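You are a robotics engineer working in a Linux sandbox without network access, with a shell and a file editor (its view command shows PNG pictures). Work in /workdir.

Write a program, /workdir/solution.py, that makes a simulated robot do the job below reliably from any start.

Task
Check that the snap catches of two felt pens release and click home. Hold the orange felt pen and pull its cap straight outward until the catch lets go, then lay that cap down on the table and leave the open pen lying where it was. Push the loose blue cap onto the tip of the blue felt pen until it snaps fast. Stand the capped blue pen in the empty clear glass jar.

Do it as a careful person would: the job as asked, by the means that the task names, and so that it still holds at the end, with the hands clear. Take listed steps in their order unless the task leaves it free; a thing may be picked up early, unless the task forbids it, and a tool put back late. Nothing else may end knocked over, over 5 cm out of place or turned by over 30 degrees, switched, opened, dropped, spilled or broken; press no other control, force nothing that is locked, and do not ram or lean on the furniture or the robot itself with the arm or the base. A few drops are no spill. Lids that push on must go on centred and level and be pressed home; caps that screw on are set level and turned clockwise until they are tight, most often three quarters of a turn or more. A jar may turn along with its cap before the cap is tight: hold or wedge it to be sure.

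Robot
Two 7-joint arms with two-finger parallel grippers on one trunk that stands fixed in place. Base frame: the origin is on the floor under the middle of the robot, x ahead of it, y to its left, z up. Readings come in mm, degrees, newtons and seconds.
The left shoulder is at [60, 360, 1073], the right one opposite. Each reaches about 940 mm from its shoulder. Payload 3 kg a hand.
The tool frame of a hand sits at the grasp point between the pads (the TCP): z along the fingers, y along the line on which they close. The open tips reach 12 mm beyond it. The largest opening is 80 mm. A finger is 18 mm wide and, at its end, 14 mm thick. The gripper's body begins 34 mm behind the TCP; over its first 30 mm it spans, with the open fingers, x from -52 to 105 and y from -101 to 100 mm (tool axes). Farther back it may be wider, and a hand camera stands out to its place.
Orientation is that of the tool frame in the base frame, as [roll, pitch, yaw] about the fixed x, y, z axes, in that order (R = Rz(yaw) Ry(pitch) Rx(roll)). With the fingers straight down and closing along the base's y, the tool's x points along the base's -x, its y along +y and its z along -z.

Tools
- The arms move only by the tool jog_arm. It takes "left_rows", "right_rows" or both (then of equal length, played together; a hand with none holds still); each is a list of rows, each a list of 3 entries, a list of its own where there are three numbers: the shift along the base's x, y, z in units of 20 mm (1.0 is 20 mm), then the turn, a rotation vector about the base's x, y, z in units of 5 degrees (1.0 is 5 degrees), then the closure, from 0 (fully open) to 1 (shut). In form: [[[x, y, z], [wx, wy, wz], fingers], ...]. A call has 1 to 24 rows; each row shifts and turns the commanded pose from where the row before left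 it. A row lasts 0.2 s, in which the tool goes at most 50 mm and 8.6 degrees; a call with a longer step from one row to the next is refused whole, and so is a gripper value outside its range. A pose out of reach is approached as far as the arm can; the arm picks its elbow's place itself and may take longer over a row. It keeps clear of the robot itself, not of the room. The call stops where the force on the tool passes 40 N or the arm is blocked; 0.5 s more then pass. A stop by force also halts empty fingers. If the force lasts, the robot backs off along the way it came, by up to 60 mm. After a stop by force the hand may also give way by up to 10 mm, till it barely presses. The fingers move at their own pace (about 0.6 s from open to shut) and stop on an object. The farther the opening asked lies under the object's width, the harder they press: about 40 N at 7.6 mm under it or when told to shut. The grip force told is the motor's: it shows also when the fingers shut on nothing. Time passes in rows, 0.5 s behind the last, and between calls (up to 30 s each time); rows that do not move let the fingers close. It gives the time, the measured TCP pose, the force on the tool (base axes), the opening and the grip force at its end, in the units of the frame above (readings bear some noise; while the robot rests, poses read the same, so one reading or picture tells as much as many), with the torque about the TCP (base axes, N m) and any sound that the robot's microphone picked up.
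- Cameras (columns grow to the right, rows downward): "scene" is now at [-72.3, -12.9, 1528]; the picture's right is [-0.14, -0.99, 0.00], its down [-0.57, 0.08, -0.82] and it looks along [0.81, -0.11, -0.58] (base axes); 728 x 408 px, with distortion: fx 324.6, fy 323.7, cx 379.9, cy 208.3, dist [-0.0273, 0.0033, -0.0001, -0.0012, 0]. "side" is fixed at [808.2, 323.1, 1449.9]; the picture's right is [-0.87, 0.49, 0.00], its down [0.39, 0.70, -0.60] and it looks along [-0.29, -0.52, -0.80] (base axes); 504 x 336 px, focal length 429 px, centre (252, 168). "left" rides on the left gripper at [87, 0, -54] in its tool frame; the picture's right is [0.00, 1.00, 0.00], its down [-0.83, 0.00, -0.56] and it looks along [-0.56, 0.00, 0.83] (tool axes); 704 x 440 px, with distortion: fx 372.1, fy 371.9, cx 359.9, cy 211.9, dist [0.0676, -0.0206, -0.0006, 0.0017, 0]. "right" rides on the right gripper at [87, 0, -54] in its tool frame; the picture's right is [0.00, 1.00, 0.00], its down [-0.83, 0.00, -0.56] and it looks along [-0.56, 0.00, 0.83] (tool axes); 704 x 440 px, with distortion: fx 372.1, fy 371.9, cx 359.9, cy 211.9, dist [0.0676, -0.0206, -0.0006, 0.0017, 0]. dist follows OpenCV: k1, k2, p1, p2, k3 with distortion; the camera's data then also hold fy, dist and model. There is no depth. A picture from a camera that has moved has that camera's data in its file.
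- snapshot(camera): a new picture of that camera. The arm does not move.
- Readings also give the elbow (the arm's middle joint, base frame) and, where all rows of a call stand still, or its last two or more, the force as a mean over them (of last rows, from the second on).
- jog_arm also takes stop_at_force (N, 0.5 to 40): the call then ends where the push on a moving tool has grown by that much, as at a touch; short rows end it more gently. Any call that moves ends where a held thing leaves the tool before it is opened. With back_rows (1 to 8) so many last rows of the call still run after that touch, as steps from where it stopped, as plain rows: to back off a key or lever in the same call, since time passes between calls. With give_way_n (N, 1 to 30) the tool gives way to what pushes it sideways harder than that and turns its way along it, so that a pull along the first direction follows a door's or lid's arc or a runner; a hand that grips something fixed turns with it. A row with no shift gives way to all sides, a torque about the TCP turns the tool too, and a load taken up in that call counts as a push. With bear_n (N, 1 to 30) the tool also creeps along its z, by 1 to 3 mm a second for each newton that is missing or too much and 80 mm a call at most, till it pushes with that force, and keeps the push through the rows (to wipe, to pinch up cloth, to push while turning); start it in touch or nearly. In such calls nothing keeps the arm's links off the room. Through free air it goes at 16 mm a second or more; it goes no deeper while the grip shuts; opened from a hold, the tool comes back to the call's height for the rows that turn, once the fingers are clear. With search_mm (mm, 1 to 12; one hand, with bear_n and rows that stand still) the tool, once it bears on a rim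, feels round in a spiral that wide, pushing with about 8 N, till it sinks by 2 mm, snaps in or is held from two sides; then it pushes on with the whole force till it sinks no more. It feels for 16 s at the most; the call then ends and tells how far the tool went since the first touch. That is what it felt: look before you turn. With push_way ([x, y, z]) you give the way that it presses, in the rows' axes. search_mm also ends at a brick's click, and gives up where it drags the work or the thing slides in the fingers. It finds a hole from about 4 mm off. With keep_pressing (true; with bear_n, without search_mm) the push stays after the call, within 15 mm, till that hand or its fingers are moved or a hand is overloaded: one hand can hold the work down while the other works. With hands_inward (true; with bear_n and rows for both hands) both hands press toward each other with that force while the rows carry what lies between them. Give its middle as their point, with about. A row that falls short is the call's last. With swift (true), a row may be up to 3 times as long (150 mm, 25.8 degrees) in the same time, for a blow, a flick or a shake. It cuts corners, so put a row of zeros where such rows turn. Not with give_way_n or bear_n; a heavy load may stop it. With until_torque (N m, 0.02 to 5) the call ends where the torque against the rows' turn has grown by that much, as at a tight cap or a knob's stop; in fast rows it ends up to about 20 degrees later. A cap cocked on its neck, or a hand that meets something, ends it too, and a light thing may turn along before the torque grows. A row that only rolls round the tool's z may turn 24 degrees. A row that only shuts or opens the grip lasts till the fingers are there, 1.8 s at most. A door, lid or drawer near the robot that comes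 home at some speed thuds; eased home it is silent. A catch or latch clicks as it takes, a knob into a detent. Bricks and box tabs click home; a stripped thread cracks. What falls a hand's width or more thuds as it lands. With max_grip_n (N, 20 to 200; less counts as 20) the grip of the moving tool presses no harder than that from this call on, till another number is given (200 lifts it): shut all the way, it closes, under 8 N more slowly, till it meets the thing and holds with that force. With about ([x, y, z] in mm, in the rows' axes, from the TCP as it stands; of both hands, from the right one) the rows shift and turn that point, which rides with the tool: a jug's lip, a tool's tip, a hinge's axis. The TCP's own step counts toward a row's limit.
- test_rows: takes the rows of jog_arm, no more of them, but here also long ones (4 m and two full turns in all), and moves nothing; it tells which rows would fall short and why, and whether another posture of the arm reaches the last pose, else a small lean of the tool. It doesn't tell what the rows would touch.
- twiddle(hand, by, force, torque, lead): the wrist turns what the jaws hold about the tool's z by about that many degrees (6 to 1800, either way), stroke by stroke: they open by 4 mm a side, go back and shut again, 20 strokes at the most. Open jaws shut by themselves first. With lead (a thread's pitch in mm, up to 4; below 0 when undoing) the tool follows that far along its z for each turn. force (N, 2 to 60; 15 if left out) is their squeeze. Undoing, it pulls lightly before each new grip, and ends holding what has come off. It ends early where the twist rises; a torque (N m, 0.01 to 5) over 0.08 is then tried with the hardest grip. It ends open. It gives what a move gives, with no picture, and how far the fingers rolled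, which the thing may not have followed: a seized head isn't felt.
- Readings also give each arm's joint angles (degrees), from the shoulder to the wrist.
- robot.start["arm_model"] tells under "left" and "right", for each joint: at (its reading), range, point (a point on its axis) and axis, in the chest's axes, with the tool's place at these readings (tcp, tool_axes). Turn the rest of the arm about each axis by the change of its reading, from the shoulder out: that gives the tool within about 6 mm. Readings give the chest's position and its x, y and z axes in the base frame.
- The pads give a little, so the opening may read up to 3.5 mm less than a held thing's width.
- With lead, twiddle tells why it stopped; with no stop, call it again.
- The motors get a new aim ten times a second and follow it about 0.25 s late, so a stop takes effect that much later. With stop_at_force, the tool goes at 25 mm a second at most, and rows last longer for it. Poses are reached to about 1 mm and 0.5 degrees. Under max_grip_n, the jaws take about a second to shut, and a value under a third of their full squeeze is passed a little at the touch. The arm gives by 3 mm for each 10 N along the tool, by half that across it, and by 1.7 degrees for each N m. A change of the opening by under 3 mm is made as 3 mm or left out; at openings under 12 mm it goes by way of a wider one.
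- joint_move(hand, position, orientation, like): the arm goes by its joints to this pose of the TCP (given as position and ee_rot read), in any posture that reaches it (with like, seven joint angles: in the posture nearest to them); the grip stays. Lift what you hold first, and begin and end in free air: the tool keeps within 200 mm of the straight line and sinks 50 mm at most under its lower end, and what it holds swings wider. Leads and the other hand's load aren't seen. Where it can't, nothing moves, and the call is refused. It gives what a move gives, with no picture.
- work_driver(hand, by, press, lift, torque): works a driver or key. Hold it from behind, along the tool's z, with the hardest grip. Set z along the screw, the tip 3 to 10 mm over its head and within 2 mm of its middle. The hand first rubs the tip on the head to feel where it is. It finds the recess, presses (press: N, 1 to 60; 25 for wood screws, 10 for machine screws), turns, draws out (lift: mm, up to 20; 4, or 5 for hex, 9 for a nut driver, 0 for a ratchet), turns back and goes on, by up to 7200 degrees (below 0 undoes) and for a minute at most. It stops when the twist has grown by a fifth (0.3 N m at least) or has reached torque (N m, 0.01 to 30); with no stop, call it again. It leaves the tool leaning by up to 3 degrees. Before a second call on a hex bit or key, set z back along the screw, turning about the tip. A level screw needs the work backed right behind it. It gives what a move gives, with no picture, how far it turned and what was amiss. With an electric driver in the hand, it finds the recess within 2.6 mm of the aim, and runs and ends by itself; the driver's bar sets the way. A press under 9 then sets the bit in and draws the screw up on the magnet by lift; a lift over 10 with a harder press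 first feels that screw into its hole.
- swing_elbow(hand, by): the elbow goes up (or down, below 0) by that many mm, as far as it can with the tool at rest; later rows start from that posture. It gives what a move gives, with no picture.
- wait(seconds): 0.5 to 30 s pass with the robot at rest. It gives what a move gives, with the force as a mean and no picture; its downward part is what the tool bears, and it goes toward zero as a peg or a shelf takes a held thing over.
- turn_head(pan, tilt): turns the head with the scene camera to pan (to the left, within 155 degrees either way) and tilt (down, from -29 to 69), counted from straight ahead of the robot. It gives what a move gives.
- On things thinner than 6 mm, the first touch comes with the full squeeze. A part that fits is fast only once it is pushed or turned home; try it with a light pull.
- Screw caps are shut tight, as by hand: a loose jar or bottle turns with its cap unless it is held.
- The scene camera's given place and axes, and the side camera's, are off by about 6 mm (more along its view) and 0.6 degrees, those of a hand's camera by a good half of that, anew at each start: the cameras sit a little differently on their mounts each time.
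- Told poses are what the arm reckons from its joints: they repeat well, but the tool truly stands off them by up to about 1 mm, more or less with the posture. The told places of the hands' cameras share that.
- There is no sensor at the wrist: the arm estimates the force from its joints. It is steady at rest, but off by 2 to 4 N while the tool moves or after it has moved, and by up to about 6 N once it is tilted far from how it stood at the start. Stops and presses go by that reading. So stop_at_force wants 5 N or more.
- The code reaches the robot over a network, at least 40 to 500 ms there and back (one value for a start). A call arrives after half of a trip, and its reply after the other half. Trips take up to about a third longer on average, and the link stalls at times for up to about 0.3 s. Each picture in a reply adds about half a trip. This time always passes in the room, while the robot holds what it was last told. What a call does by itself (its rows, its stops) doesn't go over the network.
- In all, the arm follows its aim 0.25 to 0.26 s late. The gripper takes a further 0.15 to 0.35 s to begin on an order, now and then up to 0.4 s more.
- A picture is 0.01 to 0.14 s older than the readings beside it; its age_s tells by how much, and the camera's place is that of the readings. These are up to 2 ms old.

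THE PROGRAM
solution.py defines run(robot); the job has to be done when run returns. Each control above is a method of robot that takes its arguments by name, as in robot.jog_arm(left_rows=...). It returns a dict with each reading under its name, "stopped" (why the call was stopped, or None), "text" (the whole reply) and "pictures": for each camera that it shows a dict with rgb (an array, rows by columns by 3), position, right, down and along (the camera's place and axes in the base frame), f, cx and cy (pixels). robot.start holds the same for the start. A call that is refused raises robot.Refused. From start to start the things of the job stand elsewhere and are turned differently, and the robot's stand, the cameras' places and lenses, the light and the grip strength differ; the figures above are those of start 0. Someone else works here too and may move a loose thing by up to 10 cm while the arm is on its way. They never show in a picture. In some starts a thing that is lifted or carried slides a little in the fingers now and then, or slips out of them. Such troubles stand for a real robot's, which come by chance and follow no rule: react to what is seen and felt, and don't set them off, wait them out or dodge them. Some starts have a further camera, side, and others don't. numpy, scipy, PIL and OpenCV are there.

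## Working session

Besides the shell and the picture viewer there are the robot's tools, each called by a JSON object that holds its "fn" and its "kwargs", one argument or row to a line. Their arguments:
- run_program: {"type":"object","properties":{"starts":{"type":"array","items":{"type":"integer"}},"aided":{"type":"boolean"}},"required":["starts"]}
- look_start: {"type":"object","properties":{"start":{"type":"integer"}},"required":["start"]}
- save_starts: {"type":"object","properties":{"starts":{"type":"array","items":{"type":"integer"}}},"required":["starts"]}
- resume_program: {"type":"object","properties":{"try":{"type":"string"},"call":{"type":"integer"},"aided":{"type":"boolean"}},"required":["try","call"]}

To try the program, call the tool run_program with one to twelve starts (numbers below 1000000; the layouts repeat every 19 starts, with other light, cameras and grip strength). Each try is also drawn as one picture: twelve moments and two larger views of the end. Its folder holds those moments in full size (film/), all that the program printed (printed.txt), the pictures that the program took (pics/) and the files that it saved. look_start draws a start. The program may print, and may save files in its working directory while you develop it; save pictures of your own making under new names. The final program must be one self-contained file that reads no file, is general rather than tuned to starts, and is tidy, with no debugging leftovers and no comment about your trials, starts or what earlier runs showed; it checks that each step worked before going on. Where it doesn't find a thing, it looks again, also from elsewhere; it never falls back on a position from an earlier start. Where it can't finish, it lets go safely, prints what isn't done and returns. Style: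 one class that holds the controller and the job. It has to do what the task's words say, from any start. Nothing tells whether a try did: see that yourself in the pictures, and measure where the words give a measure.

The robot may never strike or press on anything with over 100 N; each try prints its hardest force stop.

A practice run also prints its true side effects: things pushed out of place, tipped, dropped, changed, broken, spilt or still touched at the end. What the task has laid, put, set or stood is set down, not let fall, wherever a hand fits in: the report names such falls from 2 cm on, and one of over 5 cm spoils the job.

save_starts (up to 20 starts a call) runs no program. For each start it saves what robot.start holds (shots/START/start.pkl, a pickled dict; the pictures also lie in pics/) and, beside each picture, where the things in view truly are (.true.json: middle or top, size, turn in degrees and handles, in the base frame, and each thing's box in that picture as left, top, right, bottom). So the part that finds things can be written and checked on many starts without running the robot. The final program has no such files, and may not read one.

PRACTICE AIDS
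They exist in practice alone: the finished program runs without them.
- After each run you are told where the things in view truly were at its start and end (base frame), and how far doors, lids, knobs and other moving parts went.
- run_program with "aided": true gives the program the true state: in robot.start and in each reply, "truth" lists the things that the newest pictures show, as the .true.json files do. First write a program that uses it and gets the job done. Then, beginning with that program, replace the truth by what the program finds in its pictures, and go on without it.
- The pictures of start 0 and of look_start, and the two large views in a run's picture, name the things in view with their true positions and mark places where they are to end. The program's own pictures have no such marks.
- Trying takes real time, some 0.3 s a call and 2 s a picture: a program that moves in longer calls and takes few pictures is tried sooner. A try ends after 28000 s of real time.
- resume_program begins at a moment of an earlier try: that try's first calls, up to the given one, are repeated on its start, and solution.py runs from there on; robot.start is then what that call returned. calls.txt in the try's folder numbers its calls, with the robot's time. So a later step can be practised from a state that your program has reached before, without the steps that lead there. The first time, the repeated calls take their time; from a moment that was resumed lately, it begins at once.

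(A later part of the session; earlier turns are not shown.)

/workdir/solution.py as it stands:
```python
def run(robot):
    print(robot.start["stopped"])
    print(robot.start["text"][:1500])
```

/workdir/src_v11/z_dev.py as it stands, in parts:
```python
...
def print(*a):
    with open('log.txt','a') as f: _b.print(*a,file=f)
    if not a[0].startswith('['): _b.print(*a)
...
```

```bash
cd /workdir && sed -n 900,1290p solution.py
```

```text
                offset = np.array([ahead, SIDE[hand] * out, up]) + self.random.uniform(-15, 15, 3)
                self.go_near(hand, self.middle + offset, tip)
                self.views.append(self.look(hand))
            things = [thing for thing in things if not self.search(thing, wary=number < 4)]
            if not things:
                break
        for thing in laid:  # they may have been bumped since
            if thing.colour == "orange":
                self.search(thing, wary=False)

    def search(self, thing, wary):
        """Looks for a thing in the newest pictures. If wary, a cap has to show from two sides."""
        views = self.views[-4:]
        if thing.name == "blue pen" and thing.shape == "capped" and self.things["jar"].found:
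            thing.placed = thing.found = self.stands_in_jar(views, thing)
            if thing.placed:
                return True
        score, pose = self.detect(views, thing, [self.table], 4)
        if score < 0.62:
            return False
        if thing.shape == "cap":
            sights = np.array([unit(view.eye - pose[:3, 3]) for view in views
                               if self.likeness(view, thing, pose)[1] > 0.3])
            if wary and (sights @ sights.T).min() > 0.97:
                return False
            if thing.pose is not None and abs(pose[2, 2]) < 0.5 and pose[:3, 2] @ thing.pose[:3, 2] < 0:
                pose = reversed_cap(pose)
        thing.pose, thing.found = self.settle(views, thing, pose, 4)[0], True
        return True

    def is_there(self, view, thing):
        """Whether a picture shows a thing about where it is thought to rest; updates its pose."""
        slack = 1.5 if thing.shape in ("cap", "jar") else 5.0
        nearby = shifted(thing.pose, combinations(outward(18, 3), outward(18, 3), [0]).T)
        for pose in nearby[[0, np.argmax(np.prod(self.likeness(view, thing, nearby), axis=0))]]:
            pose, _ = self.settle([view], thing, pose, slack, reach=9)
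            pose, support = self.settle([view], thing, pose, slack / 2)
            sureness = support if thing.shape == "cap" else 1.0  # a cap is told mainly by its outline
            thing.found = sureness * self.rating([view], thing, pose, 0.16) > 0.35
            if thing.found:
                thing.pose = pose
                break
        return thing.found

    def confirm(self, hand, thing):
        """Looks closely at a thing on the table; a pen also tells the table's height."""
        if not self.is_there(self.look(hand), thing):
            raise RuntimeError(f"the {thing.name} is not where it was")
        if thing.shape != "cap":
            self.table = self.middle[2] = thing.pose[2, 3] - (7.7 if thing.shape == "capped" else 7.0)
            for other in self.resting():
                if other.found and other is not thing and other.pose[2, 3] < self.table + 30:
                    other.pose[2, 3] = self.table + 7.5 * (abs(other.pose[2, 2]) < 0.5)

    def track(self, view, thing, poses, penalties, spread, pivot):
        """The fit that starts from the first of some poses, unless a likely other is clearly better."""
        scores = np.prod(self.likeness(view, thing, poses), axis=0)
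        likeliest = np.argsort(penalties - scores / max(scores.max(), 1e-6))[:4]
        best, bar = (poses[0], 0.0), 0.3
        for index, reach in itertools.product((0, *likeliest), (5.0, 1.5)):
            pose, _ = self.refine([view], thing, poses[index], spread, reach, pivot)
            pose, support = self.refine([view], thing, pose, np.divide(spread, 2), 1.0, pivot)
            if support - penalties[index] > bar:
                best, bar = (pose, support), support - penalties[index] + 0.04
        return best

    def inspect_load(self, hand, view=None):
        """Measures how a thing sits in the fingers, where it may have slid or swung."""
        thing = self.load[hand]
        x, z, swung = combinations(outward(18, 3), outward(9, 3) + [12, 15, 18, 21], outward(30, 6))
        slips = pose_of(turn((0, 1, 0), swung), np.column_stack([x, 0 * x, z]))
        view = view or self.look(hand)
        pose, support = self.track(view, thing, self.pose[hand] @ slips @ np.linalg.inv(thing.hold),
                                   np.hypot(x, z) / 150 + np.abs(swung) / 100, (4, 0.6, 4, 0.6, 4),
                                   thing.hold[2, 3])
        thing.hold = np.linalg.inv(pose) @ self.pose[hand]
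        return support

    def clings(self, hand, thing):
        """Whether a thing that was let go still hangs on one of the hand's pads."""
        view, reach = self.look(hand), np.array([0, self.opening(hand) / 2 - 7.5, 0])
        poses = self.pose[hand] @ pose_of(position=[reach, -reach]) @ np.linalg.inv(thing.hold)
        fits = [self.refine([view], thing, pose, (3, 3, 3, 4, 4), pivot=thing.hold[2, 3])[0]
                for pose in poses]
        return max(self.rating([view], thing, pose) for pose in fits) > 0.4

    def sight(self, hand, view):
        """Where this hand's camera sees the other hand's load; the arms' own reckonings differ."""
        thing = self.load[OTHER[hand]]
        *shift, swung = combinations(*[outward(12, 3)] * 3, outward(8, 4))
        slips = pose_of(turn((0, 1, 0), swung), np.transpose(shift))
        poses = self.pose[OTHER[hand]] @ slips @ np.linalg.inv(thing.hold)
        pose, support = self.track(view, thing, poses, np.linalg.norm([*shift, swung], axis=0) / 100,
                                   (4, 4, 4, 1.5, 1.5), 0.0)
        if support < 0.4:
            raise RuntimeError(f"the {hand} hand's camera can't make out the {thing.name}")
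        return pose

    # ------------------------------------------------------------------ taking and leaving things

    @staticmethod
    def holds(*kinds):
        """Tool poses in a thing's frame, closing along its y, and costs that favour earlier kinds."""
        holds, costs = [], []
        for rank, kind in enumerate(kinds):
            places, best_place, leans, best_lean = HOLDS[kind]
            place, lean, flip = combinations(places, leans, (180, 0))
            sine, cosine = np.abs(np.sin(np.radians(lean))), np.cos(np.radians(lean))
            if kind == "end":
                depth, ease = np.full(len(lean), 2.0), 45
            else:  # the fingertips stop short of the table that the thing lies on
                depth, ease = 12 - (5.2 - 8.5 * sine) / cosine, 14
            holds.append(along(place) @ pose_of(turn((0, 1, 0), lean + 90) @ turn(UP, flip))
                         @ along(-depth))
            poor_view = {"barrel": flip == 0, "side": 0, "side, mouth in view": 20 * (flip != 0),
                         "end": (flip != 0) * (np.maximum(80 - lean, 0) / 8) ** 2}[kind]
            costs.append(((place - best_place) / 20) ** 2 + ((lean - best_lean) / ease) ** 2
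                         + poor_view + 8 * rank)
        return np.concatenate(holds), np.concatenate(costs)

    def errand_costs(self, hand, holds, goals):
        """What it costs to bring a thing, held in each way, to the best of some poses."""
        if goals is None:
            return np.zeros(len(holds))
        tools = goals[0] @ holds[:, None]
        costs = self.strain(hand, tools) + goals[1]
        chosen = np.arange(len(holds))[:, None], np.argsort(costs, axis=1)[:, :3000 // len(holds)]
        costs = costs[chosen] + self.tightness(self.room(hand, tools[chosen]))
        return np.minimum(costs.min(axis=1), HOPELESS)

    def capping_costs(self, holds):
        """How tight it is for the other hand to push a cap on a pen that is held in each way."""
        ends, costs = self.holds("end")
        tools = pose_of(turn(UP, np.arange(0, 360, 30))) @ ends[np.argmin(costs)]
        gaps = box_gap(np.linalg.inv(holds)[..., None, :, :] @ tools, self.boxes(16), self.boxes(16))
        return np.minimum(self.tightness(gaps.max(axis=-1) - 5), HOPELESS)

    def choices(self, hand, thing, kinds, rolls, goals, limit=HOPELESS):
        """Holds of some kinds at each roll about the thing's axis: holds, tool poses and costs."""
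        holds, costs = self.holds(*kinds)
        costs += np.minimum(self.errand_costs(hand, holds, goals), limit)
        if thing.name == "blue pen" and kinds[0] == "barrel":
            costs += self.capping_costs(holds)
        tools = pose_of(turn(UP, rolls))[:, None] @ holds
        return np.tile(holds, (len(rolls), 1, 1)), tools.reshape(-1, 4, 4), np.tile(costs, len(rolls))

    def grasps(self, hand, thing, goals=None):
        """The choices for taking a thing off the table."""
        if not thing.found:
            raise RuntimeError(f"the {thing.name} was not found")
        kinds = {"cap": ["side"], "capped": ["barrel", "side"], "open": ["barrel"]}[thing.shape]
        rolls = [0]
        if abs(thing.pose[2, 2]) > 0.5:
            kinds, rolls = ["end"], np.arange(0, 360, 15)
        elif thing.name == "blue cap":
            kinds = ["side, mouth in view"]
        holds, tools, costs = self.choices(hand, thing, kinds, rolls, goals)
        paths = (thing.pose @ tools)[:, None] @ along([-100.0, -45.0, -20.0, 0.0])
        costs += 15 * self.dead_ends[f"to the {thing.name}"].count(hand)
        return holds, tools, costs + self.path_costs(hand, paths, partial(self.room, None))

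    def grasp_cost(self, hand, thing, goals=None):
        if self.holder(thing):
            return 0.0 if self.load[hand] is thing else np.inf
        return np.inf if self.load[hand] else self.grasps(hand, thing, goals)[2].min()

    def pick(self, hand, thing, goals=None):
        self.set_fingers(hand, READY_OPENING)
        for heights in ([-100.0, -45.0, 0.0], [-45.0, 0.0]):
            holds, tools, costs = self.grasps(hand, thing, goals)
            paths = (thing.pose @ tools)[:, None] @ along(heights)
            detour = np.abs(paths[:, 0, :3, :3] - self.pose[hand][:3, :3]).max(axis=(1, 2))
            self.make_way(OTHER[hand], paths[np.argmin(costs), 0])
            best = self.travel(hand, paths, costs + 0.5 * detour, f"to the {thing.name}")
            self.confirm(hand, thing)
        self.seize(hand, thing, thing.pose @ tools[best])
        if thing.name == "orange pen" and self.home is None:
            self.home = thing.pose
        thing.hold, self.load[hand] = holds[best], thing
        thing.pose = self.held_pose(hand)
        self.dead_ends[f"to the {thing.name}"].clear()
        self.shift(hand, 45 * UP, pace=15)
        self.inspect_load(hand)
        if np.linalg.norm(leg(holds[best], thing.hold)[:3]) > 9:
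            self.lower(hand, thing.pose)
            raise RuntimeError(f"the {thing.name} slid in the {hand} hand")

    def seize(self, hand, thing, pose):
        """Closes in on a thing with care and shuts the fingers on it."""
        self.move(hand, pose @ along(-33.0))
        if self.move(hand, pose, pace=4, stop_at_force=TOUCH + 2):
            if np.linalg.norm(self.pose[hand][:3, 3] - pose[:3, 3]) > 5:
                self.dead_ends[f"to the {thing.name}"].append(hand)
                raise RuntimeError(f"the {hand} hand met something short of the {thing.name}")
            self.shift(hand, -1.2 * pose[:3, 2])
        for opening in (22.0, 0.0):  # in two stages, so that the pads meet the thing softly
            self.set_fingers(hand, opening)
        if not 9 < self.opening(hand) < 20:
            raise RuntimeError(f"the {hand} hand missed the {thing.name}")

    def let_go(self, hand, distance=60.0):
        self.load[hand] = None
        self.set_fingers(hand, READY_OPENING)
        self.move(hand, self.pose[hand] @ along(-distance), pace=15)

    def release(self, hand):
        """Lets go of a load that has come to rest. If it clings to a pad, rubs it off in its place."""
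        thing, rest = self.load[hand], self.pose[hand]
        rub = [np.eye(6)[axis] * length for axis in (0, 1) for length in (14, -28, 14)]
        for tries_left in reversed(range(8)):
            self.let_go(hand)
            if not self.clings(hand, thing):
                return
            if tries_left:
                self.move(hand, shifted(rest, -4 * UP), pace=4, stop_at_force=TOUCH + 3)
                self.drive(hand, rub, pace=5)
        self.set_fingers(hand, 0.0)
        self.load[hand] = thing
        raise RuntimeError(f"the {thing.name} clings to the {hand} hand")

    def approach(self, hand, goals, heights):
        """Carries a load to above the best of some poses; returns that pose."""
        thing, (poses, costs) = self.load[hand], goals
        tools = poses @ thing.hold
        paths = shifted(tools[:, None], np.outer(heights, UP))
        costs = costs + self.path_costs(hand, paths)
        self.make_way(OTHER[hand], tools[np.argmin(costs)])
        return poses[self.travel(hand, paths, costs, f"to set the {thing.name} down")]

    def lower(self, hand, pose):
        """Lowers a load till it is felt to stand at a pose, and lets it go.

        One that touches down too early has shifted in the fingers; it is left there, to be taken anew.
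        """
        thing = self.load[hand]
        goal = pose @ thing.hold
        high, low = shifted(goal, 7 * UP), shifted(goal, -16 * UP)
        touched = (self.move(hand, high, pace=4, stop_at_force=TOUCH)
                   or self.move(hand, low, pace=1.2, stop_at_force=TOUCH))
        if self.pose[hand][2, 3] > high[2, 3]:  # an early touch has to be felt twice
            self.shift(hand, 6 * UP, pace=3)
            touched = self.move(hand, low, pace=1.2, stop_at_force=TOUCH)
        if not touched:
            self.shift(hand, 30 * UP, pace=10)
            raise RuntimeError(f"the {thing.name} met no support")
        thing.pose, thing.found = pose, self.pose[hand][2, 3] < high[2, 3]
        self.release(hand)
        if not thing.found:
            raise RuntimeError(f"the {thing.name} sat askew in the {hand} hand")

    def put_down(self, hand, goals):
        thing = self.load[hand]
        pose = self.approach(hand, goals, (45.0, 20.0, 0.0))
        self.inspect_load(hand)
        self.move(hand, shifted(pose @ thing.hold, 30 * UP))
        self.lower(hand, pose)
        self.confirm(hand, thing)

    def clutter(self, patches):
        """The share of each patch of points that the last survey does not show as bare table."""
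        shares = np.ones(len(patches))
        for view in self.views:
            rows, columns, seen = self.locate(view, patches)
            shade = view.tones[TONES["white"], rows, columns]
            hue = view.tones[TONES["orange"], rows, columns] / view.level[rows, columns]
            odd = ((np.abs(shade - np.median(shade, axis=1, keepdims=True)) > 30)
                   | (np.abs(hue - np.median(hue)) > 0.11))
            shares = np.minimum(shares, (odd | ~seen).mean(axis=1))
        return shares

    def free_spots(self, thing, anchor):
        """Poses in which a thing would rest on bare table near a point, with their costs."""
        x, y, heading = combinations(outward(60, 20), outward(160, 20), range(0, 360, 30))
        points = np.column_stack([anchor[0] + x, anchor[1] + y, np.full(len(x), self.table)])
        first, last = SHAPES[thing.shape][0][0], SHAPES[thing.shape][-1][1]
        flat = lying(points + 7.5 * UP, heading) @ along(-(first + last) / 2)
        patch = combinations([7.5], (-20, 0, 20), np.linspace(first - 20, last + 20, 7)).T
        patches = carry(flat, patch)
        costs = np.hypot(x / 40, y / 80) + 20 * self.clutter(patches)
        pen = self.things["orange pen"]
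        if self.home is not None and thing is not pen:  # the orange pen's place stays free
            offsets = patches[..., None, :2] - self.spheres(pen, self.home)[::2, :2]
            costs[np.linalg.norm(offsets, axis=-1).min(axis=(1, 2)) < 22] = np.inf
        if thing.shape != "cap":
            return flat, costs
        upright = pose_of(turn(UP, heading), points)
        return np.concatenate([flat, upright]), np.concatenate([costs, costs + 8])

    def access(self, thing, shift=0.0):
        """The cost of either hand's easiest grasp on a thing, if it lay shifted by so much."""
        actual, thing.pose, thing.found = thing.pose, shifted(thing.pose, shift), True
        cost = min(self.grasps(hand, thing)[2].min() for hand in HANDS)
        thing.pose = actual
        return cost

    def shoves(self, spheres):
        """Shifts along the table that take some spheres past the other things, with their costs."""
        heading, length = combinations(range(0, 360, 15), (35, 65, 95, 130))
        shifts, others = turn(UP, heading)[..., 0] * length[:, None], self.obstacles()
        tracks = spheres[::2, :3] + shifts[:, None, None] * np.linspace(0, 1, 12)[:, None, None]
        gaps = np.linalg.norm(tracks[..., None, :2] - others[:, :2], axis=-1) - spheres[::2, 3:]
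        gaps = (gaps - others[:, 3]).min(axis=(2, 3), initial=4)
        ends = (tracks[:, -1] - self.middle) * (1, 1, 0)
        patches = self.middle + ends[:, :, None] + combinations(outward(20, 20), outward(20, 20), [0]).T
        x, y, _ = ends.mean(axis=1).T
        costs = (gaps[:, 0] - gaps.min(axis=1)) ** 2 / 2 + length / 30
        costs += np.maximum(x / 50, -x / 25) ** 2 + (y / 150) ** 2
        costs += 20 * self.clutter(patches.reshape(len(ends), -1, 3))
        best = np.argsort(costs)[:40]
        return shifts[best], costs[best] + self.random.uniform(0, 4, len(best))

    def push_paths(self, spheres, shift):
        """Paths of a shut hand that comes down behind some spheres and pushes them, with costs."""
        aside, yaw, lean = combinations(outward(6, 6), range(0, 360, 90), outward(25, 25))
        way, centre = unit(shift), spheres[:, :3].mean(axis=0)
        behind = centre + way * (np.min((spheres[:, :3] - centre) @ way) - 30)
        starts = behind + np.outer(aside, np.cross(UP, way))
        starts[:, 2] = self.table + 16 + np.abs(lean) / 10
        heading = np.degrees(np.arctan2(way[1], way[0]))
        tools = pose_of(turn(UP, heading + yaw) @ turn((0, 1, 0), lean) @ FINGERS_DOWN, starts)
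        steps = np.vstack([60 * UP, np.linspace(0 * way, shift + 10 * way, 6)])
        return shifted(tools[:, None], steps), np.abs(aside) / 3 + np.abs(lean) / 12

    def plan_push(self, thing):
        """The hand, paths and costs of the push that best frees a thing; None if there is none."""
        spheres, thing.found, plans = self.spheres(thing, thing.pose), False, []
        for shift, cost in zip(*self.shoves(spheres)):
            paths, costs = self.push_paths(spheres, shift)
            for hand in HANDS:
                gauge = partial(self.room, hand, opening=0.0)
                totals = costs + cost + self.path_costs(hand, paths, gauge)
                if not self.load[hand] and totals.min() < 2 * HOPELESS:
                    plans.append((shift, hand, paths, totals))
        thing.found = True
        merits = [totals.min() + min(self.access(thing, shift), 50) for shift, _, _, totals in plans]
        return plans[np.argmin(merits)][1:] if plans else None

    def nudge(self, thing):
        """Pushes a thing that the open fingers can't get round into the open, if there is a way to."""
        self.dead_ends.clear()
        plan, expected = self.plan_push(thing), thing.pose
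        if plan is None:
            return False
        hand, paths, costs = plan
        self.make_way(OTHER[hand], paths[np.argmin(costs), 0])
        self.set_fingers(hand, 0.0)
        path = paths[self.travel(hand, paths, costs, f"to push the {thing.name}")]
        self.is_there(self.look(hand), thing)
        path, thing.found = shifted(path, (thing.pose - expected)[:3, 3] * (1, 1, 0)), False
        stroke = (path[-1] - path[1])[:3, 3]
        self.move(hand, path[0])
        self.move(hand, path[1], pace=4, stop_at_force=TOUCH)
        self.shift(hand, stroke, pace=4, stop_at_force=TOUCH + 2)
        self.shift(hand, 60 * UP - 15 * unit(stroke), pace=10)
        self.set_fingers(hand, READY_OPENING)
        return True

    # ------------------------------------------------------------------ working with both hands

    def meet(self, hand, paths, costs, also=None):
        """Presents a hand's load to the other hand and brings that one to the start of a path.

        paths: for each choice, the other tool's poses in the frame of the load. also: poses in that
        frame that only have to be clear of the first hand. Returns the index of the choice.
        """
        thing, other = self.load[hand], OTHER[hand]
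        opening = self.opening(other) if self.load[other] else READY_OPENING
        every = paths if also is None else np.concatenate([paths, also], axis=1)
        costs = costs + self.tightness(self.apart(other, np.linalg.inv(thing.hold) @ every,
                                                  opening).min(axis=1) + 3)
        choices = np.argsort(costs)[:120]
        station = self.middle + (INLAND, 0, 130)
        samples = self.random.normal(size=(1500, 6)) * (50, 70, 20, 30, 30, 90)
        for spread in (0.35, 0.15, 0.0):
            tilt = Rotation.from_rotvec(samples[:, 3:] * (1, 1, 0), degrees=True).as_matrix()
            poses = pose_of(tilt @ turn(UP, samples[:, 5]) @ FINGERS_DOWN) @ np.linalg.inv(thing.hold)
            poses[:, :3, 3] = station + samples[:, :3]
            partner = self.strain(other, poses[:, None, None] @ paths[choices][:, [0, -1]]).max(axis=-1)
            partner += costs[choices]
            totals = (partner.min(axis=1) + self.strain(hand, poses @ thing.hold)
                      + np.sum((samples[:, :3] / (70, 110, 35)) ** 2, axis=1))
            keep = np.argsort(totals)[:150]
            poses, totals, best = poses[keep], totals[keep], choices[partner.argmin(axis=1)[keep]]
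            gaps = np.minimum(self.room(hand, poses @ thing.hold),
                              self.room(other, poses[:, None] @ paths[best], opening).min(axis=1))
            totals += self.tightness(gaps - 12)
            samples = np.repeat(samples[keep][np.argsort(totals)[:20]], 40, axis=0)
            samples += spread * self.random.normal(size=samples.shape) * (50, 70, 20, 30, 30, 60)
        self.make_way(other, poses[np.argmin(totals)] @ thing.hold)
        self.travel(hand, (poses @ thing.hold)[:, None], totals, "to meet the other")
        if not self.load[other]:
```

```bash
cd /workdir && sed -n 1290,1640p solution.py; sed -n 82,200p runs/052_start319/calls.txt | awk '{printf "%s:%s:%s  ", $1,$2,$4} END {print ""}'
```

```text
        if not self.load[other]:
            self.set_fingers(other, READY_OPENING)
        paths = self.held_pose(hand) @ paths
        return self.travel(other, paths, costs + self.path_costs(other, paths),
                           f"to the other's {thing.name}")

    def join_hands(self, hand, kind, goals=None, pull=0.0):
        """The empty hand takes hold of what the given hand holds; returns its hold on that."""
        thing, other = self.load[hand], OTHER[hand]
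        holds, tools, costs = self.choices(other, thing, [kind], np.arange(0, 360, 15), goals,
                                           12.0 if pull else HOPELESS)
        paths = np.concatenate([tools[:, None] @ along([-55.0, -25.0, 0.0]),
                                (along(pull) @ tools)[:, None]], axis=1)
        parting = shifted(tools[:, None], np.outer((0,) if pull else (30, 60), thing.hold[:3, 2]))
        best = self.meet(hand, paths, costs, parting)
        planned = self.held_pose(hand)
        self.inspect_load(hand)
        if np.abs(leg(planned, self.held_pose(hand))).max() > 15:
            raise RuntimeError(f"the {thing.name} has shifted in the {hand} hand")
        self.move(other, self.sight(other, self.look(other)) @ tools[best] @ along(-35.0), pace=10)
        self.seize(other, thing, self.sight(other, self.look(other)) @ tools[best])
        return holds[best]

    def part_hands(self, hand, hold):
        """Gives up a hold on the other hand's load. A cap that clings and comes along is laid down."""
        pen, self.sounds = self.load[OTHER[hand]], ""
        self.let_go(hand)
        if "pop" in self.sounds:
            cap = self.things[f"{pen.colour} cap"]
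            self.set_fingers(hand, 0.0)
            pen.shape, cap.hold, self.load[hand] = "open", hold, cap
            self.check_loads()
            self.unload(hand)
            raise RuntimeError(f"the {cap.name} came off with the {hand} hand")

    def hand_over(self, thing, kind, goals=None):
        hand = self.holder(thing)
        if self.load[OTHER[hand]]:
            self.unload(OTHER[hand])
        former = thing.hold
        thing.hold = self.join_hands(hand, kind, goals)
        self.load[OTHER[hand]] = thing
        self.part_hands(hand, former)

    def regrip(self, thing, takers, goals=None):
        """Gives a thing a new hold in one of some hands, by way of the table if there is room on it."""
        hand, plans = self.holder(thing), []
        kind = "side, mouth in view" if thing.shape == "cap" else "barrel"
        poses, costs = self.free_spots(thing, self.middle)
        easiest = np.argsort(costs + self.strain(hand, poses @ thing.hold))[:700]
        poses, costs = poses[easiest], costs[easiest]
        for taker in takers:
            holds, _, hold_costs = self.choices(taker, thing, [kind], [0], goals)
            best = np.argsort(hold_costs)[:16]
            paths = (poses[:, None] @ holds[best])[:, :, None]
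            totals = self.path_costs(taker, paths, partial(self.room, None)) + hold_costs[best]
            totals = totals.min(axis=1)
            spots = poses, costs + totals - min(totals.min(), HOPELESS)
            if self.can_place(hand, thing.hold, spots):
                plans.append((totals.min(), taker, spots))
        if not plans:
            return self.hand_over(thing, kind, goals)
        _, taker, spots = min(plans, key=lambda plan: plan[0])
        self.put_down(hand, spots)
        return self.pick(taker, thing, goals)

    def unload(self, hand):
        """Lays what a hand holds on a free part of the table, if need be just as it hangs."""
        thing = self.load[hand]
        poses, costs = self.free_spots(thing, self.middle)
        awkward = not self.can_place(hand, thing.hold, (poses, costs))
        if awkward and thing.shape == "capped":
            self.hand_over(thing, "barrel", (poses, costs))
        elif awkward:  # the fingers point down, and whatever is lowest meets the table
            spheres = self.cargo(hand)
            depth = max(12.0, *(spheres[:, 2] + spheres[:, 3])) - 7.5
            tools = poses @ along(thing.hold[2, 3]) @ pose_of(turn((0, 1, 0), 90)) @ along(-depth)
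            poses = tools @ np.linalg.inv(thing.hold)
        self.put_down(self.holder(thing), (poses, costs))

    def fetch(self, thing, goals=None, hands=HANDS):
        """Takes a thing up with the hand that suits best, unless it is held; returns that hand."""
        if not self.holder(thing):
            costs = {hand: self.grasp_cost(hand, thing, goals) for hand in hands if not self.load[hand]}
            if not costs:
                raise RuntimeError(f"no hand is free for the {thing.name}")
            self.pick(min(costs, key=costs.get), thing, goals)
        return self.holder(thing)

    def can_place(self, hand, holds, goals):
        return self.errand_costs(hand, np.reshape(holds, (-1, 4, 4)), goals).min() < HOPELESS

    # ------------------------------------------------------------------ the job

    def pull_cap_off(self):
        """One hand holds the orange pen's barrel and one its cap; the second draws straight away."""
        pen, cap = self.things["orange pen"], self.things["orange cap"]
        hand = self.fetch(pen)
        first, second, way = (cap, pen, -1.0) if pen.hold[2, 3] > 0 else (pen, cap, 1.0)
        hold = self.join_hands(hand, "side" if second is cap else "barrel",
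                               None if second is cap else self.home_poses(), 60 * way)
        axis, self.sounds = way * self.held_pose(hand)[:3, 2], ""
        first.hold, second.hold, pen.shape = pen.hold, hold, "open"
        self.load = {hand: first, OTHER[hand]: second}
        unloaded, slack = self.felt(hand), False
        try:
            self.shift(OTHER[hand], 40 * axis, pace=2.5)
            slack = (self.felt(hand) - unloaded) @ axis < 10
        finally:
            if not (slack or "pop" in self.sounds):
                self.unite(pen, cap, first)
        if pen.shape == "capped":
            raise RuntimeError("the orange cap did not come off")
        self.shift(OTHER[hand], 20 * axis, pace=10)

    def home_poses(self):
        """The orange pen's own place, then places close by."""
        side, ahead = combinations(outward(16, 8), outward(24, 8))
        poses = self.home @ pose_of(position=np.column_stack([0 * side, side, ahead]))
        poses[:, 2, 3] = self.table + 7
        return poses, (side ** 2 + ahead ** 2) / 60

    def lay_orange_parts(self):
        """Lays the cap down, then the pen. A part that has slipped waits for the one in hand."""
        pen, cap = self.things["orange pen"], self.things["orange cap"]
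        ranks = {part.name: 0 if self.holder(part) else 1 if part.found else 2 for part in (cap, pen)}
        for thing in sorted((cap, pen), key=lambda part: ranks[part.name]):
            if not thing.placed:
                goals = (self.home_poses() if thing is pen
                         else self.free_spots(cap, carry(self.home, -32 * UP)[0]))
                hand = self.fetch(thing, goals)
                if thing is pen and not self.can_place(hand, pen.hold, goals):
                    self.regrip(pen, HANDS, goals)
                self.put_down(self.holder(thing), goals)
                thing.placed = True

    def jar_poses(self):
        """Poses of the capped pen standing in the jar, upright or nearly, with their costs."""
        jar = self.things["jar"]
        if not jar.found:
            raise RuntimeError("the jar was not found")
        roll, tilt = combinations(range(0, 360, 10), (0, -12, 12))
        turned = pose_of(turn(UP, roll) @ turn((0, 1, 0), tilt))
        return (jar.pose @ along(JAR_HEIGHT / 2) @ turned
                @ along(JAR_FLOOR - PEN_END - JAR_HEIGHT / 2)), 20.0 * (tilt != 0)

    def suits_jar(self, hand):
        """Whether a hand holds the blue cap end-on and can stand the pen in the jar like that."""
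        hold = self.load[hand].hold
        return end_on(hold) and hold[2, 3] > 0 and self.can_place(hand, hold, self.jar_poses())

    def take_blue_cap(self, goals, hands=HANDS):
        """Takes the blue cap up; if from the side, then with the camera toward its mouth."""
        cap = self.things["blue cap"]
        hand = self.fetch(cap, goals, hands)
        if end_on(cap.hold):
            return
        view = self.look(hand)
        self.inspect_load(hand, view)
        ends = [self.held_pose(hand), reversed_cap(self.held_pose(hand))]
        near, far = sorted(ends, key=lambda end: np.linalg.norm(end[:3, 3] - view.eye))
        hollow = self.is_hollow(view, near)
        cap.hold = np.linalg.inv(near if hollow else far) @ self.pose[hand]
        if not hollow:
            self.regrip(cap, [hand], goals)

    def take_blue_parts(self):
        """Gets the pen into one hand and the cap into the other; returns the hand with the pen."""
        pen, cap = self.things["blue pen"], self.things["blue cap"]
        goals = self.jar_poses() if self.things["jar"].found else None
        if not self.holder(pen):
            for_pen = {hand: self.grasp_cost(hand, pen) for hand in HANDS}
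            for_cap = {hand: self.grasp_cost(OTHER[hand], cap, goals) for hand in HANDS}
            plans = {(taker, hand): for_pen[taker] + for_cap[hand] + 10 * (taker != hand)
                     for taker in HANDS for hand in HANDS}
            taker, hand = min(plans, key=plans.get)
            if taker == hand and plans[taker, hand] < HOPELESS:
                self.take_blue_cap(goals, [OTHER[hand]])
            if self.fetch(pen, hands=[taker]) != hand:
                self.regrip(pen, [hand])
        if not self.holder(cap) and (self.capping_costs(pen.hold) >= HOPELESS
                                     or self.grasp_cost(OTHER[self.holder(pen)], cap) >= HOPELESS):
            self.regrip(pen, [OTHER[self.holder(pen)]])
        self.take_blue_cap(goals)
        return self.holder(pen)

    def push_cap_on(self):
        pen, cap = self.things["blue pen"], self.things["blue cap"]
        hand = self.take_blue_parts()
        other = OTHER[hand]
        tools = pose_of(turn(UP, np.arange(0, 360, 10))) @ cap.hold
        lead = 30 if end_on(cap.hold) else 14  # held sideways, the camera sees less far ahead
        paths = along([TIP_END + lead, TIP_END, 15.0, -3.0]) @ tools[:, None]
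        parting = shifted(tools[:, None], np.outer((30, 60), pen.hold[:3, 2]))
        self.meet(hand, paths, np.zeros(len(tools)), parting)
        self.inspect_load(hand)
        for gap in (TIP_END + 10, TIP_END + 2):
            view = self.look(other)
            self.inspect_load(other, view)
            target, mouth = self.sight(other, view), self.held_pose(other)
            aligned = pose_of(swing(mouth[:3, 2], target[:3, 2]) @ mouth[:3, :3], target[:3, 3])
            self.move(other, aligned @ along(gap) @ cap.hold, pace=8)
        keeper = cap if self.things["jar"].found and self.suits_jar(other) else pen
        try:
            self.press_home(other, aligned)
        finally:
            if "snap" in self.sounds:
                self.unite(pen, cap, keeper)
        if pen.shape == "open":
            self.shift(other, (TIP_END + 30) * aligned[:3, 2], pace=4)
            raise RuntimeError("the blue cap did not snap on")
        self.part_hands(OTHER[self.holder(pen)], cap.hold)

    def press_home(self, hand, seat):
        """Pushes the cap on in short steps, giving way to the sides, till it snaps; then eases off."""
        axis, unloaded, self.sounds = seat[:3, 2], self.felt(hand), ""
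        self.move(hand, seat @ along(5.0) @ self.load[hand].hold, pace=2.5, stop_at_force=TOUCH + 2)
        while "snap" not in self.sounds:
            force, gap = self.felt(hand) - unloaded, (self.held_pose(hand) - seat)[:3, 3] @ axis
            if not -22 < gap < TIP_END - 8 or force @ axis > (PRESS_LIMIT if gap < 4 else 18):
                break
            self.shift(hand, 0.12 * across(force, axis) - (4.0 if force @ axis < 15 else 2.5) * axis,
                       pace=1.5)
        for _ in range(4):
            push = (self.felt(hand) - unloaded) @ axis
            if push > 3:
                self.shift(hand, 0.6 * push * axis, pace=3)

    def stand_in_jar(self):
        pen, jar = self.things["blue pen"], self.things["jar"]
        for _ in range(4):
            hand = self.fetch(pen)
            if self.suits_jar(hand):
                break
            if pen.hold[2, 3] > 0:
                self.hand_over(pen, "barrel")
            elif self.can_place(OTHER[hand], self.holds("end")[0], self.jar_poses()):
                self.hand_over(pen, "end", self.jar_poses())
            else:
                self.regrip(pen, [OTHER[hand]])
        hand = self.holder(pen)
        self.inspect_load(hand)
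        heights = (JAR_HEIGHT + 25, JAR_HEIGHT / 2, 0.0)
        stand = np.linalg.inv(jar.pose) @ self.approach(hand, self.jar_poses(), heights)
        for height in (JAR_HEIGHT + 10, JAR_HEIGHT - 25, 20.0, 10.0):
            view = self.look(hand)
            self.inspect_load(hand, view)
            if (self.likeness(view, jar, jar.pose)[1] > 0.35 and not self.is_there(view, jar)
                    or self.move(hand, jar.pose @ along(height) @ stand @ pen.hold, pace=5,
                                 stop_at_force=TOUCH)):
                self.shift(hand, (JAR_HEIGHT + 15 - height) * UP, pace=10)
                raise RuntimeError("the jar is not where it was")
        self.lower(hand, jar.pose @ stand)
        pen.placed = True

    def check_result(self):
        """Lifts the hands clear and looks whether the pens and the orange cap are where they belong."""
        pen, cap = self.things["orange pen"], self.things["orange cap"]
        self.survey([pen, cap, self.things["blue pen"]])
        error = leg(self.home @ along(-32.0), pen.pose @ along(-32.0))
        pen.placed = pen.found and np.linalg.norm(error[:2]) < 34 and abs(error[5]) < 15
        cap.placed = cap.found
        if self.undone():
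            raise RuntimeError("not everything is where it belongs")

    def undone(self):
        orange, blue = self.things["orange pen"], self.things["blue pen"]
        steps = {"pulling the orange cap off": orange.shape == "open",
                 "laying the orange cap down": self.things["orange cap"].placed,
                 "laying the orange pen back": orange.placed,
                 "snapping the blue cap on": blue.shape == "capped",
                 "standing the blue pen in the jar": blue.placed}
        return [step for step, done in steps.items() if not done]

    def take_stock(self, colour):
        """Finds what is still to be handled, and frees things of a colour that no hand can take."""
        for tries_left in (3, 2, 1, 0):
            wanted = [thing for thing in self.resting() if not thing.placed]
            self.survey(wanted)
            hemmed_in = (thing for thing in wanted if thing.colour == colour and thing.found
                         and self.access(thing) >= HOPELESS)
            if not (tries_left and any(self.nudge(thing) for thing in hemmed_in)):
                return

    def work(self):
        """Does what is left of the job, in its order."""
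        if self.middle is None:
            self.find_table()
        pen, cap = self.things["orange pen"], self.things["orange cap"]
        if not (pen.placed and cap.placed):
            self.take_stock("orange")
            if pen.shape == "capped":
                self.pull_cap_off()
            self.lay_orange_parts()
        self.take_stock("blue")
        if self.things["blue pen"].shape == "open":
            self.push_cap_on()
        if not self.things["blue pen"].placed:
            self.stand_in_jar()
        self.check_result()

    def recover(self, afresh):
        """Opens and withdraws the empty hands; to start afresh, the others lay their loads down."""
        for hand in HANDS:
            if not self.load[hand] and self.opening(hand) < READY_OPENING + 5:
                self.let_go(hand, 45.0)
        if self.stuck and self.middle is not None:
            with contextlib.suppress(RuntimeError):
                self.disentangle(self.stuck)
        self.stuck = None
        for hand in HANDS:
            if afresh and self.load[hand]:
                self.unload(hand)

    def give_up(self):
        """Leaves what the hands still hold where they feel the table, and lifts them."""
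        with contextlib.suppress(RuntimeError):
            self.recover(afresh=True)
        for hand in HANDS:
            with contextlib.suppress(RuntimeError):
                if self.load[hand]:
                    self.go_near(hand, self.middle + (0, SIDE[hand] * 240, 150))
            with contextlib.suppress(RuntimeError):
                drop = self.table - self.pose[hand][2, 3]
                if self.load[hand] and self.shift(hand, drop * UP, pace=5, stop_at_force=TOUCH):
                    self.let_go(hand)
                self.shift(hand, max(self.table + 150 - self.pose[hand][2, 3], 0) * UP)

    def run(self):
        stalls, afresh = [], False
        for attempt in range(ATTEMPTS):
            try:
                if attempt:
                    self.recover(afresh)
                self.work()
                print("The job is done.")
                return
            except RuntimeError as setback:
                print(f"Setback: {setback}.")
                stalled = "slipped" not in str(setback)  # a slip says nothing against the plan
                if stalled:
                    stalls.append(self.undone())
                afresh = stalled and stalls.count(stalls[-1]) % 3 == 0
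        self.give_up()
        print(f"Not done: {'; '.join(self.undone()) or 'the last check'}.")


def run(robot):
    PenJob(robot).run()
82:89.8:snapshot  83:92.7:test_rows  84:94.4:jog_arm  85:94.5:snapshot  86:94.8:test_rows  87:95.8:jog_arm  88:96.0:snapshot  89:96.9:jog_arm  90:99.3:jog_arm  91:100.3:jog_arm  92:101.5:jog_arm  93:103.1:jog_arm  94:103.2:snapshot  95:104.5:test_rows  96:105.9:jog_arm  97:106.0:test_rows  98:111.4:jog_arm  99:113.8:jog_arm  100:114.0:snapshot  101:115.4:jog_arm  102:117.2:jog_arm  103:120.0:jog_arm  104:121.2:jog_arm  105:122.6:jog_arm  106:122.7:snapshot  107:123.0:snapshot  108:123.4:test_rows  109:128.8:jog_arm  110:130.4:jog_arm  111:130.5:test_rows  112:135.9:jog_arm  113:136.9:jog_arm  114:137.0:snapshot  115:137.3:test_rows  116:138.3:jog_arm  117:138.4:snapshot  118:139.4:jog_arm  119:141.8:jog_arm  120:142.8:jog_arm  121:144.0:jog_arm  122:145.4:jog_arm  123:145.5:snapshot  124:146.5:test_rows  125:151.9:jog_arm  126:152.7:jog_arm  127:152.8:test_rows  128:155.8:jog_arm  129:155.9:snapshot  130:156.3:test_rows  131:157.3:jog_arm  132:157.4:snapshot  133:158.4:jog_arm  134:160.8:jog_arm  135:162.0:jog_arm  136:163.0:jog_arm  137:163.8:jog_arm  138:165.2:jog_arm  139:165.3:snapshot  140:166.1:test_rows  141:169.1:jog_arm  142:169.2:test_rows  143:172.8:jog_arm  144:172.9:test_rows  145:175.6:jog_arm  146:175.7:snapshot  147:176.2:snapshot  148:178.1:jog_arm  149:178.2:snapshot  150:179.7:jog_arm  151:182.8:jog_arm  152:184.0:jog_arm  153:185.2:jog_arm  154:186.4:jog_arm  155:187.6:jog_arm  156:188.8:jog_arm  157:190.0:jog_arm  158:191.0:jog_arm  159:192.4:jog_arm  160:193.6:jog_arm  161:194.6:jog_arm  162:196.0:jog_arm  163:197.6:jog_arm  164:197.7:snapshot  165:198.4:test_rows  166:202.4:jog_arm  167:202.5:test_rows  168:208.1:jog_arm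  169:209.9:jog_arm  170:210.0:snapshot  171:211.9:jog_arm  172:212.0:snapshot  173:214.5:jog_arm  174:214.6:snapshot  175:217.5:jog_arm  176:217.6:snapshot  177:219.1:jog_arm  178:219.9:jog_arm  179:222.7:jog_arm  180:223.9:jog_arm  181:225.5:jog_arm  182:225.6:snapshot  183:225.9:test_rows  184:230.6:jog_arm  185:230.7:snapshot  186:230.9:test_rows  187:232.5:jog_arm  188:232.6:snapshot  
```

```bash
cd /workdir && cmp solution.py clean_v11.py && cat > solution.py <<'EOF'
def run(robot):
    print(robot.start["stopped"])
    print(robot.start["text"][:1500])
EOF
echo swapped
```

```text
swapped
```

{"fn": "resume_program", "kwargs": {
  "try": "052_start319",
  "call": 136
}}

```text
start 319: the program ran to its end; ended at 163 s after 0 calls; force stops 1, the hardest at 40 N; side effects: felt pen is still touched; felt pen/cap is still touched; picture: runs/053_start319/film.png
truly, at the start (base frame, mm): felt pen middle [716.0, 96.0, 727.0], turned -90.0 degrees; felt pen middle [716.0, -200.0, 727.0], turned -90.0 degrees; water jar top [674.0, -60.0, 724.0], turned 163.0 degrees; felt pen lid middle [665.0, 94.0, 728.0], turned -90.0 degrees; felt pen lid middle [700.0, -130.0, 739.0], turned -90.0 degrees; water jar middle [674.0, -60.0, 762.0], turned 163.0 degrees
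truly, at the end (base frame, mm): felt pen middle [716.0, 101.0, 727.0], turned 93.0 degrees; felt pen middle [730.0, 116.0, 780.0], turned -83.0 degrees; water jar top [674.0, -60.0, 724.0], turned 163.0 degrees; felt pen lid middle [702.0, -128.0, 740.0], turned -99.0 degrees; water jar middle [674.0, -60.0, 762.0], turned 163.0 degrees; felt pen lid middle [716.0, 36.0, 728.0], turned -60.0 degrees; blank plywood gift tag middle [930.0, 118.0, 721.0], turned -90.0 degrees; wooden disc middle [946.0, -202.0, 722.0], turned -90.0 degrees; scratch art board middle [942.0, 290.0, 721.0], turned -90.0 degrees; craft stick frame middle [970.0, -50.0, 722.0], turned -90.0 degrees; ink pad middle [1022.0, 118.0, 726.0], turned -90.0 degrees; wooden stylus middle [1002.0, 290.0, 724.0], turned -90.0 degrees; clay slug middle [1070.0, 198.0, 735.0], turned -90.0 degrees; wooden disc middle [1046.0, -202.0, 722.0], turned -90.0 degrees; rubber stamp middle [1090.0, 146.0, 752.0], turned -90.0 degrees; rubber stamp middle [1090.0, 86.0, 752.0], turned -90.0 degrees
truly, parts that move: spin art machine on-off key slides from 0 (shut) to 4 (open) mm: -0 at the start, -0 to -0 on the way, -0 at the end; glue gun trigger slides from 0 (shut) to 8 (open) mm: -0 at the start, -0 to -0 on the way, -0 at the end; spin art machine turntable turns from 0 (shut) to 360 (open) degrees: 0 at the start, 0 to 0 on the way, 0 at the end; glue gun on-off key slides from 0 (shut) to 4 (open) mm: -0 at the start, -0 to -0 on the way, -0 at the end
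stopped in row 1 (right hand): the force on the tool passed its limit at 40 N (the readings are from after the stop); the commanded pose is now the measured one
clock: 163.0
left_position: [738.9, 116.2, 788.1]
left_ee_rot: [-180.0, -0.1, 179.9]
left_contact_force: [-0.3, 0.1, -0.4]
left_mean force: [-0.7, 0.06, -0.38]
left_ft_torque: [0.04, 0.07, -0.1]
left_opening: 12.3
left_gripper_force: 39.0
left_joint angles: [21.3, 52.1, -2.0, 81.8, 2.3, 46.2, 18.4]
left_elbow: [340.9, 254.0, 1202.0]
right_position: [702.1, -130.5, 750.2]
right_ee_rot: [179.9, 29.7, -105.0]
right_contact_force: [0.5, -2.9, 0.5]
right_mean force: [1.22, -4.33, 4.67]
right_ft_torque: [0.34, 0.1, 0.28]
right_opening: 15.6
right_gripper_force: 39.1
right_joint angles: [-13.1, 54.9, 32.1, 103.2, 7.7, 16.1, -77.9]
right_elbow: [360.8, -385.0, 1196.9]
right joints allow a turn about the tool's z of: [230.0, -170.0]
chest position: [0.2, -0.0, 1073.0]
chest axes: [[1.0, 0.0, -0.0001], [0.0, 1.0, 0.0], [0.0001, 0.0, 1.0]]
head pan, tilt: [-19.0, 48.4]
stops so far: 1, the hardest at 40 N
stopped in row 1 (right hand): the force on the tool passed its limit at 40 N (the readings are from after the stop); the commanded pose is now the measured one
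```

```bash
cd /workdir && cp clean_v11.py solution.py && cmp solution.py clean_v11.py && python3 -c "import ast;ast.parse(open('solution.py').read());print('restored')" && grep -n -E "open\(|truth|pickle|print\(" solution.py
```

```text
restored
1625:                print("The job is done.")
1628:                print(f"Setback: {setback}.")
1634:        print(f"Not done: {'; '.join(self.undone()) or 'the last check'}.")
```

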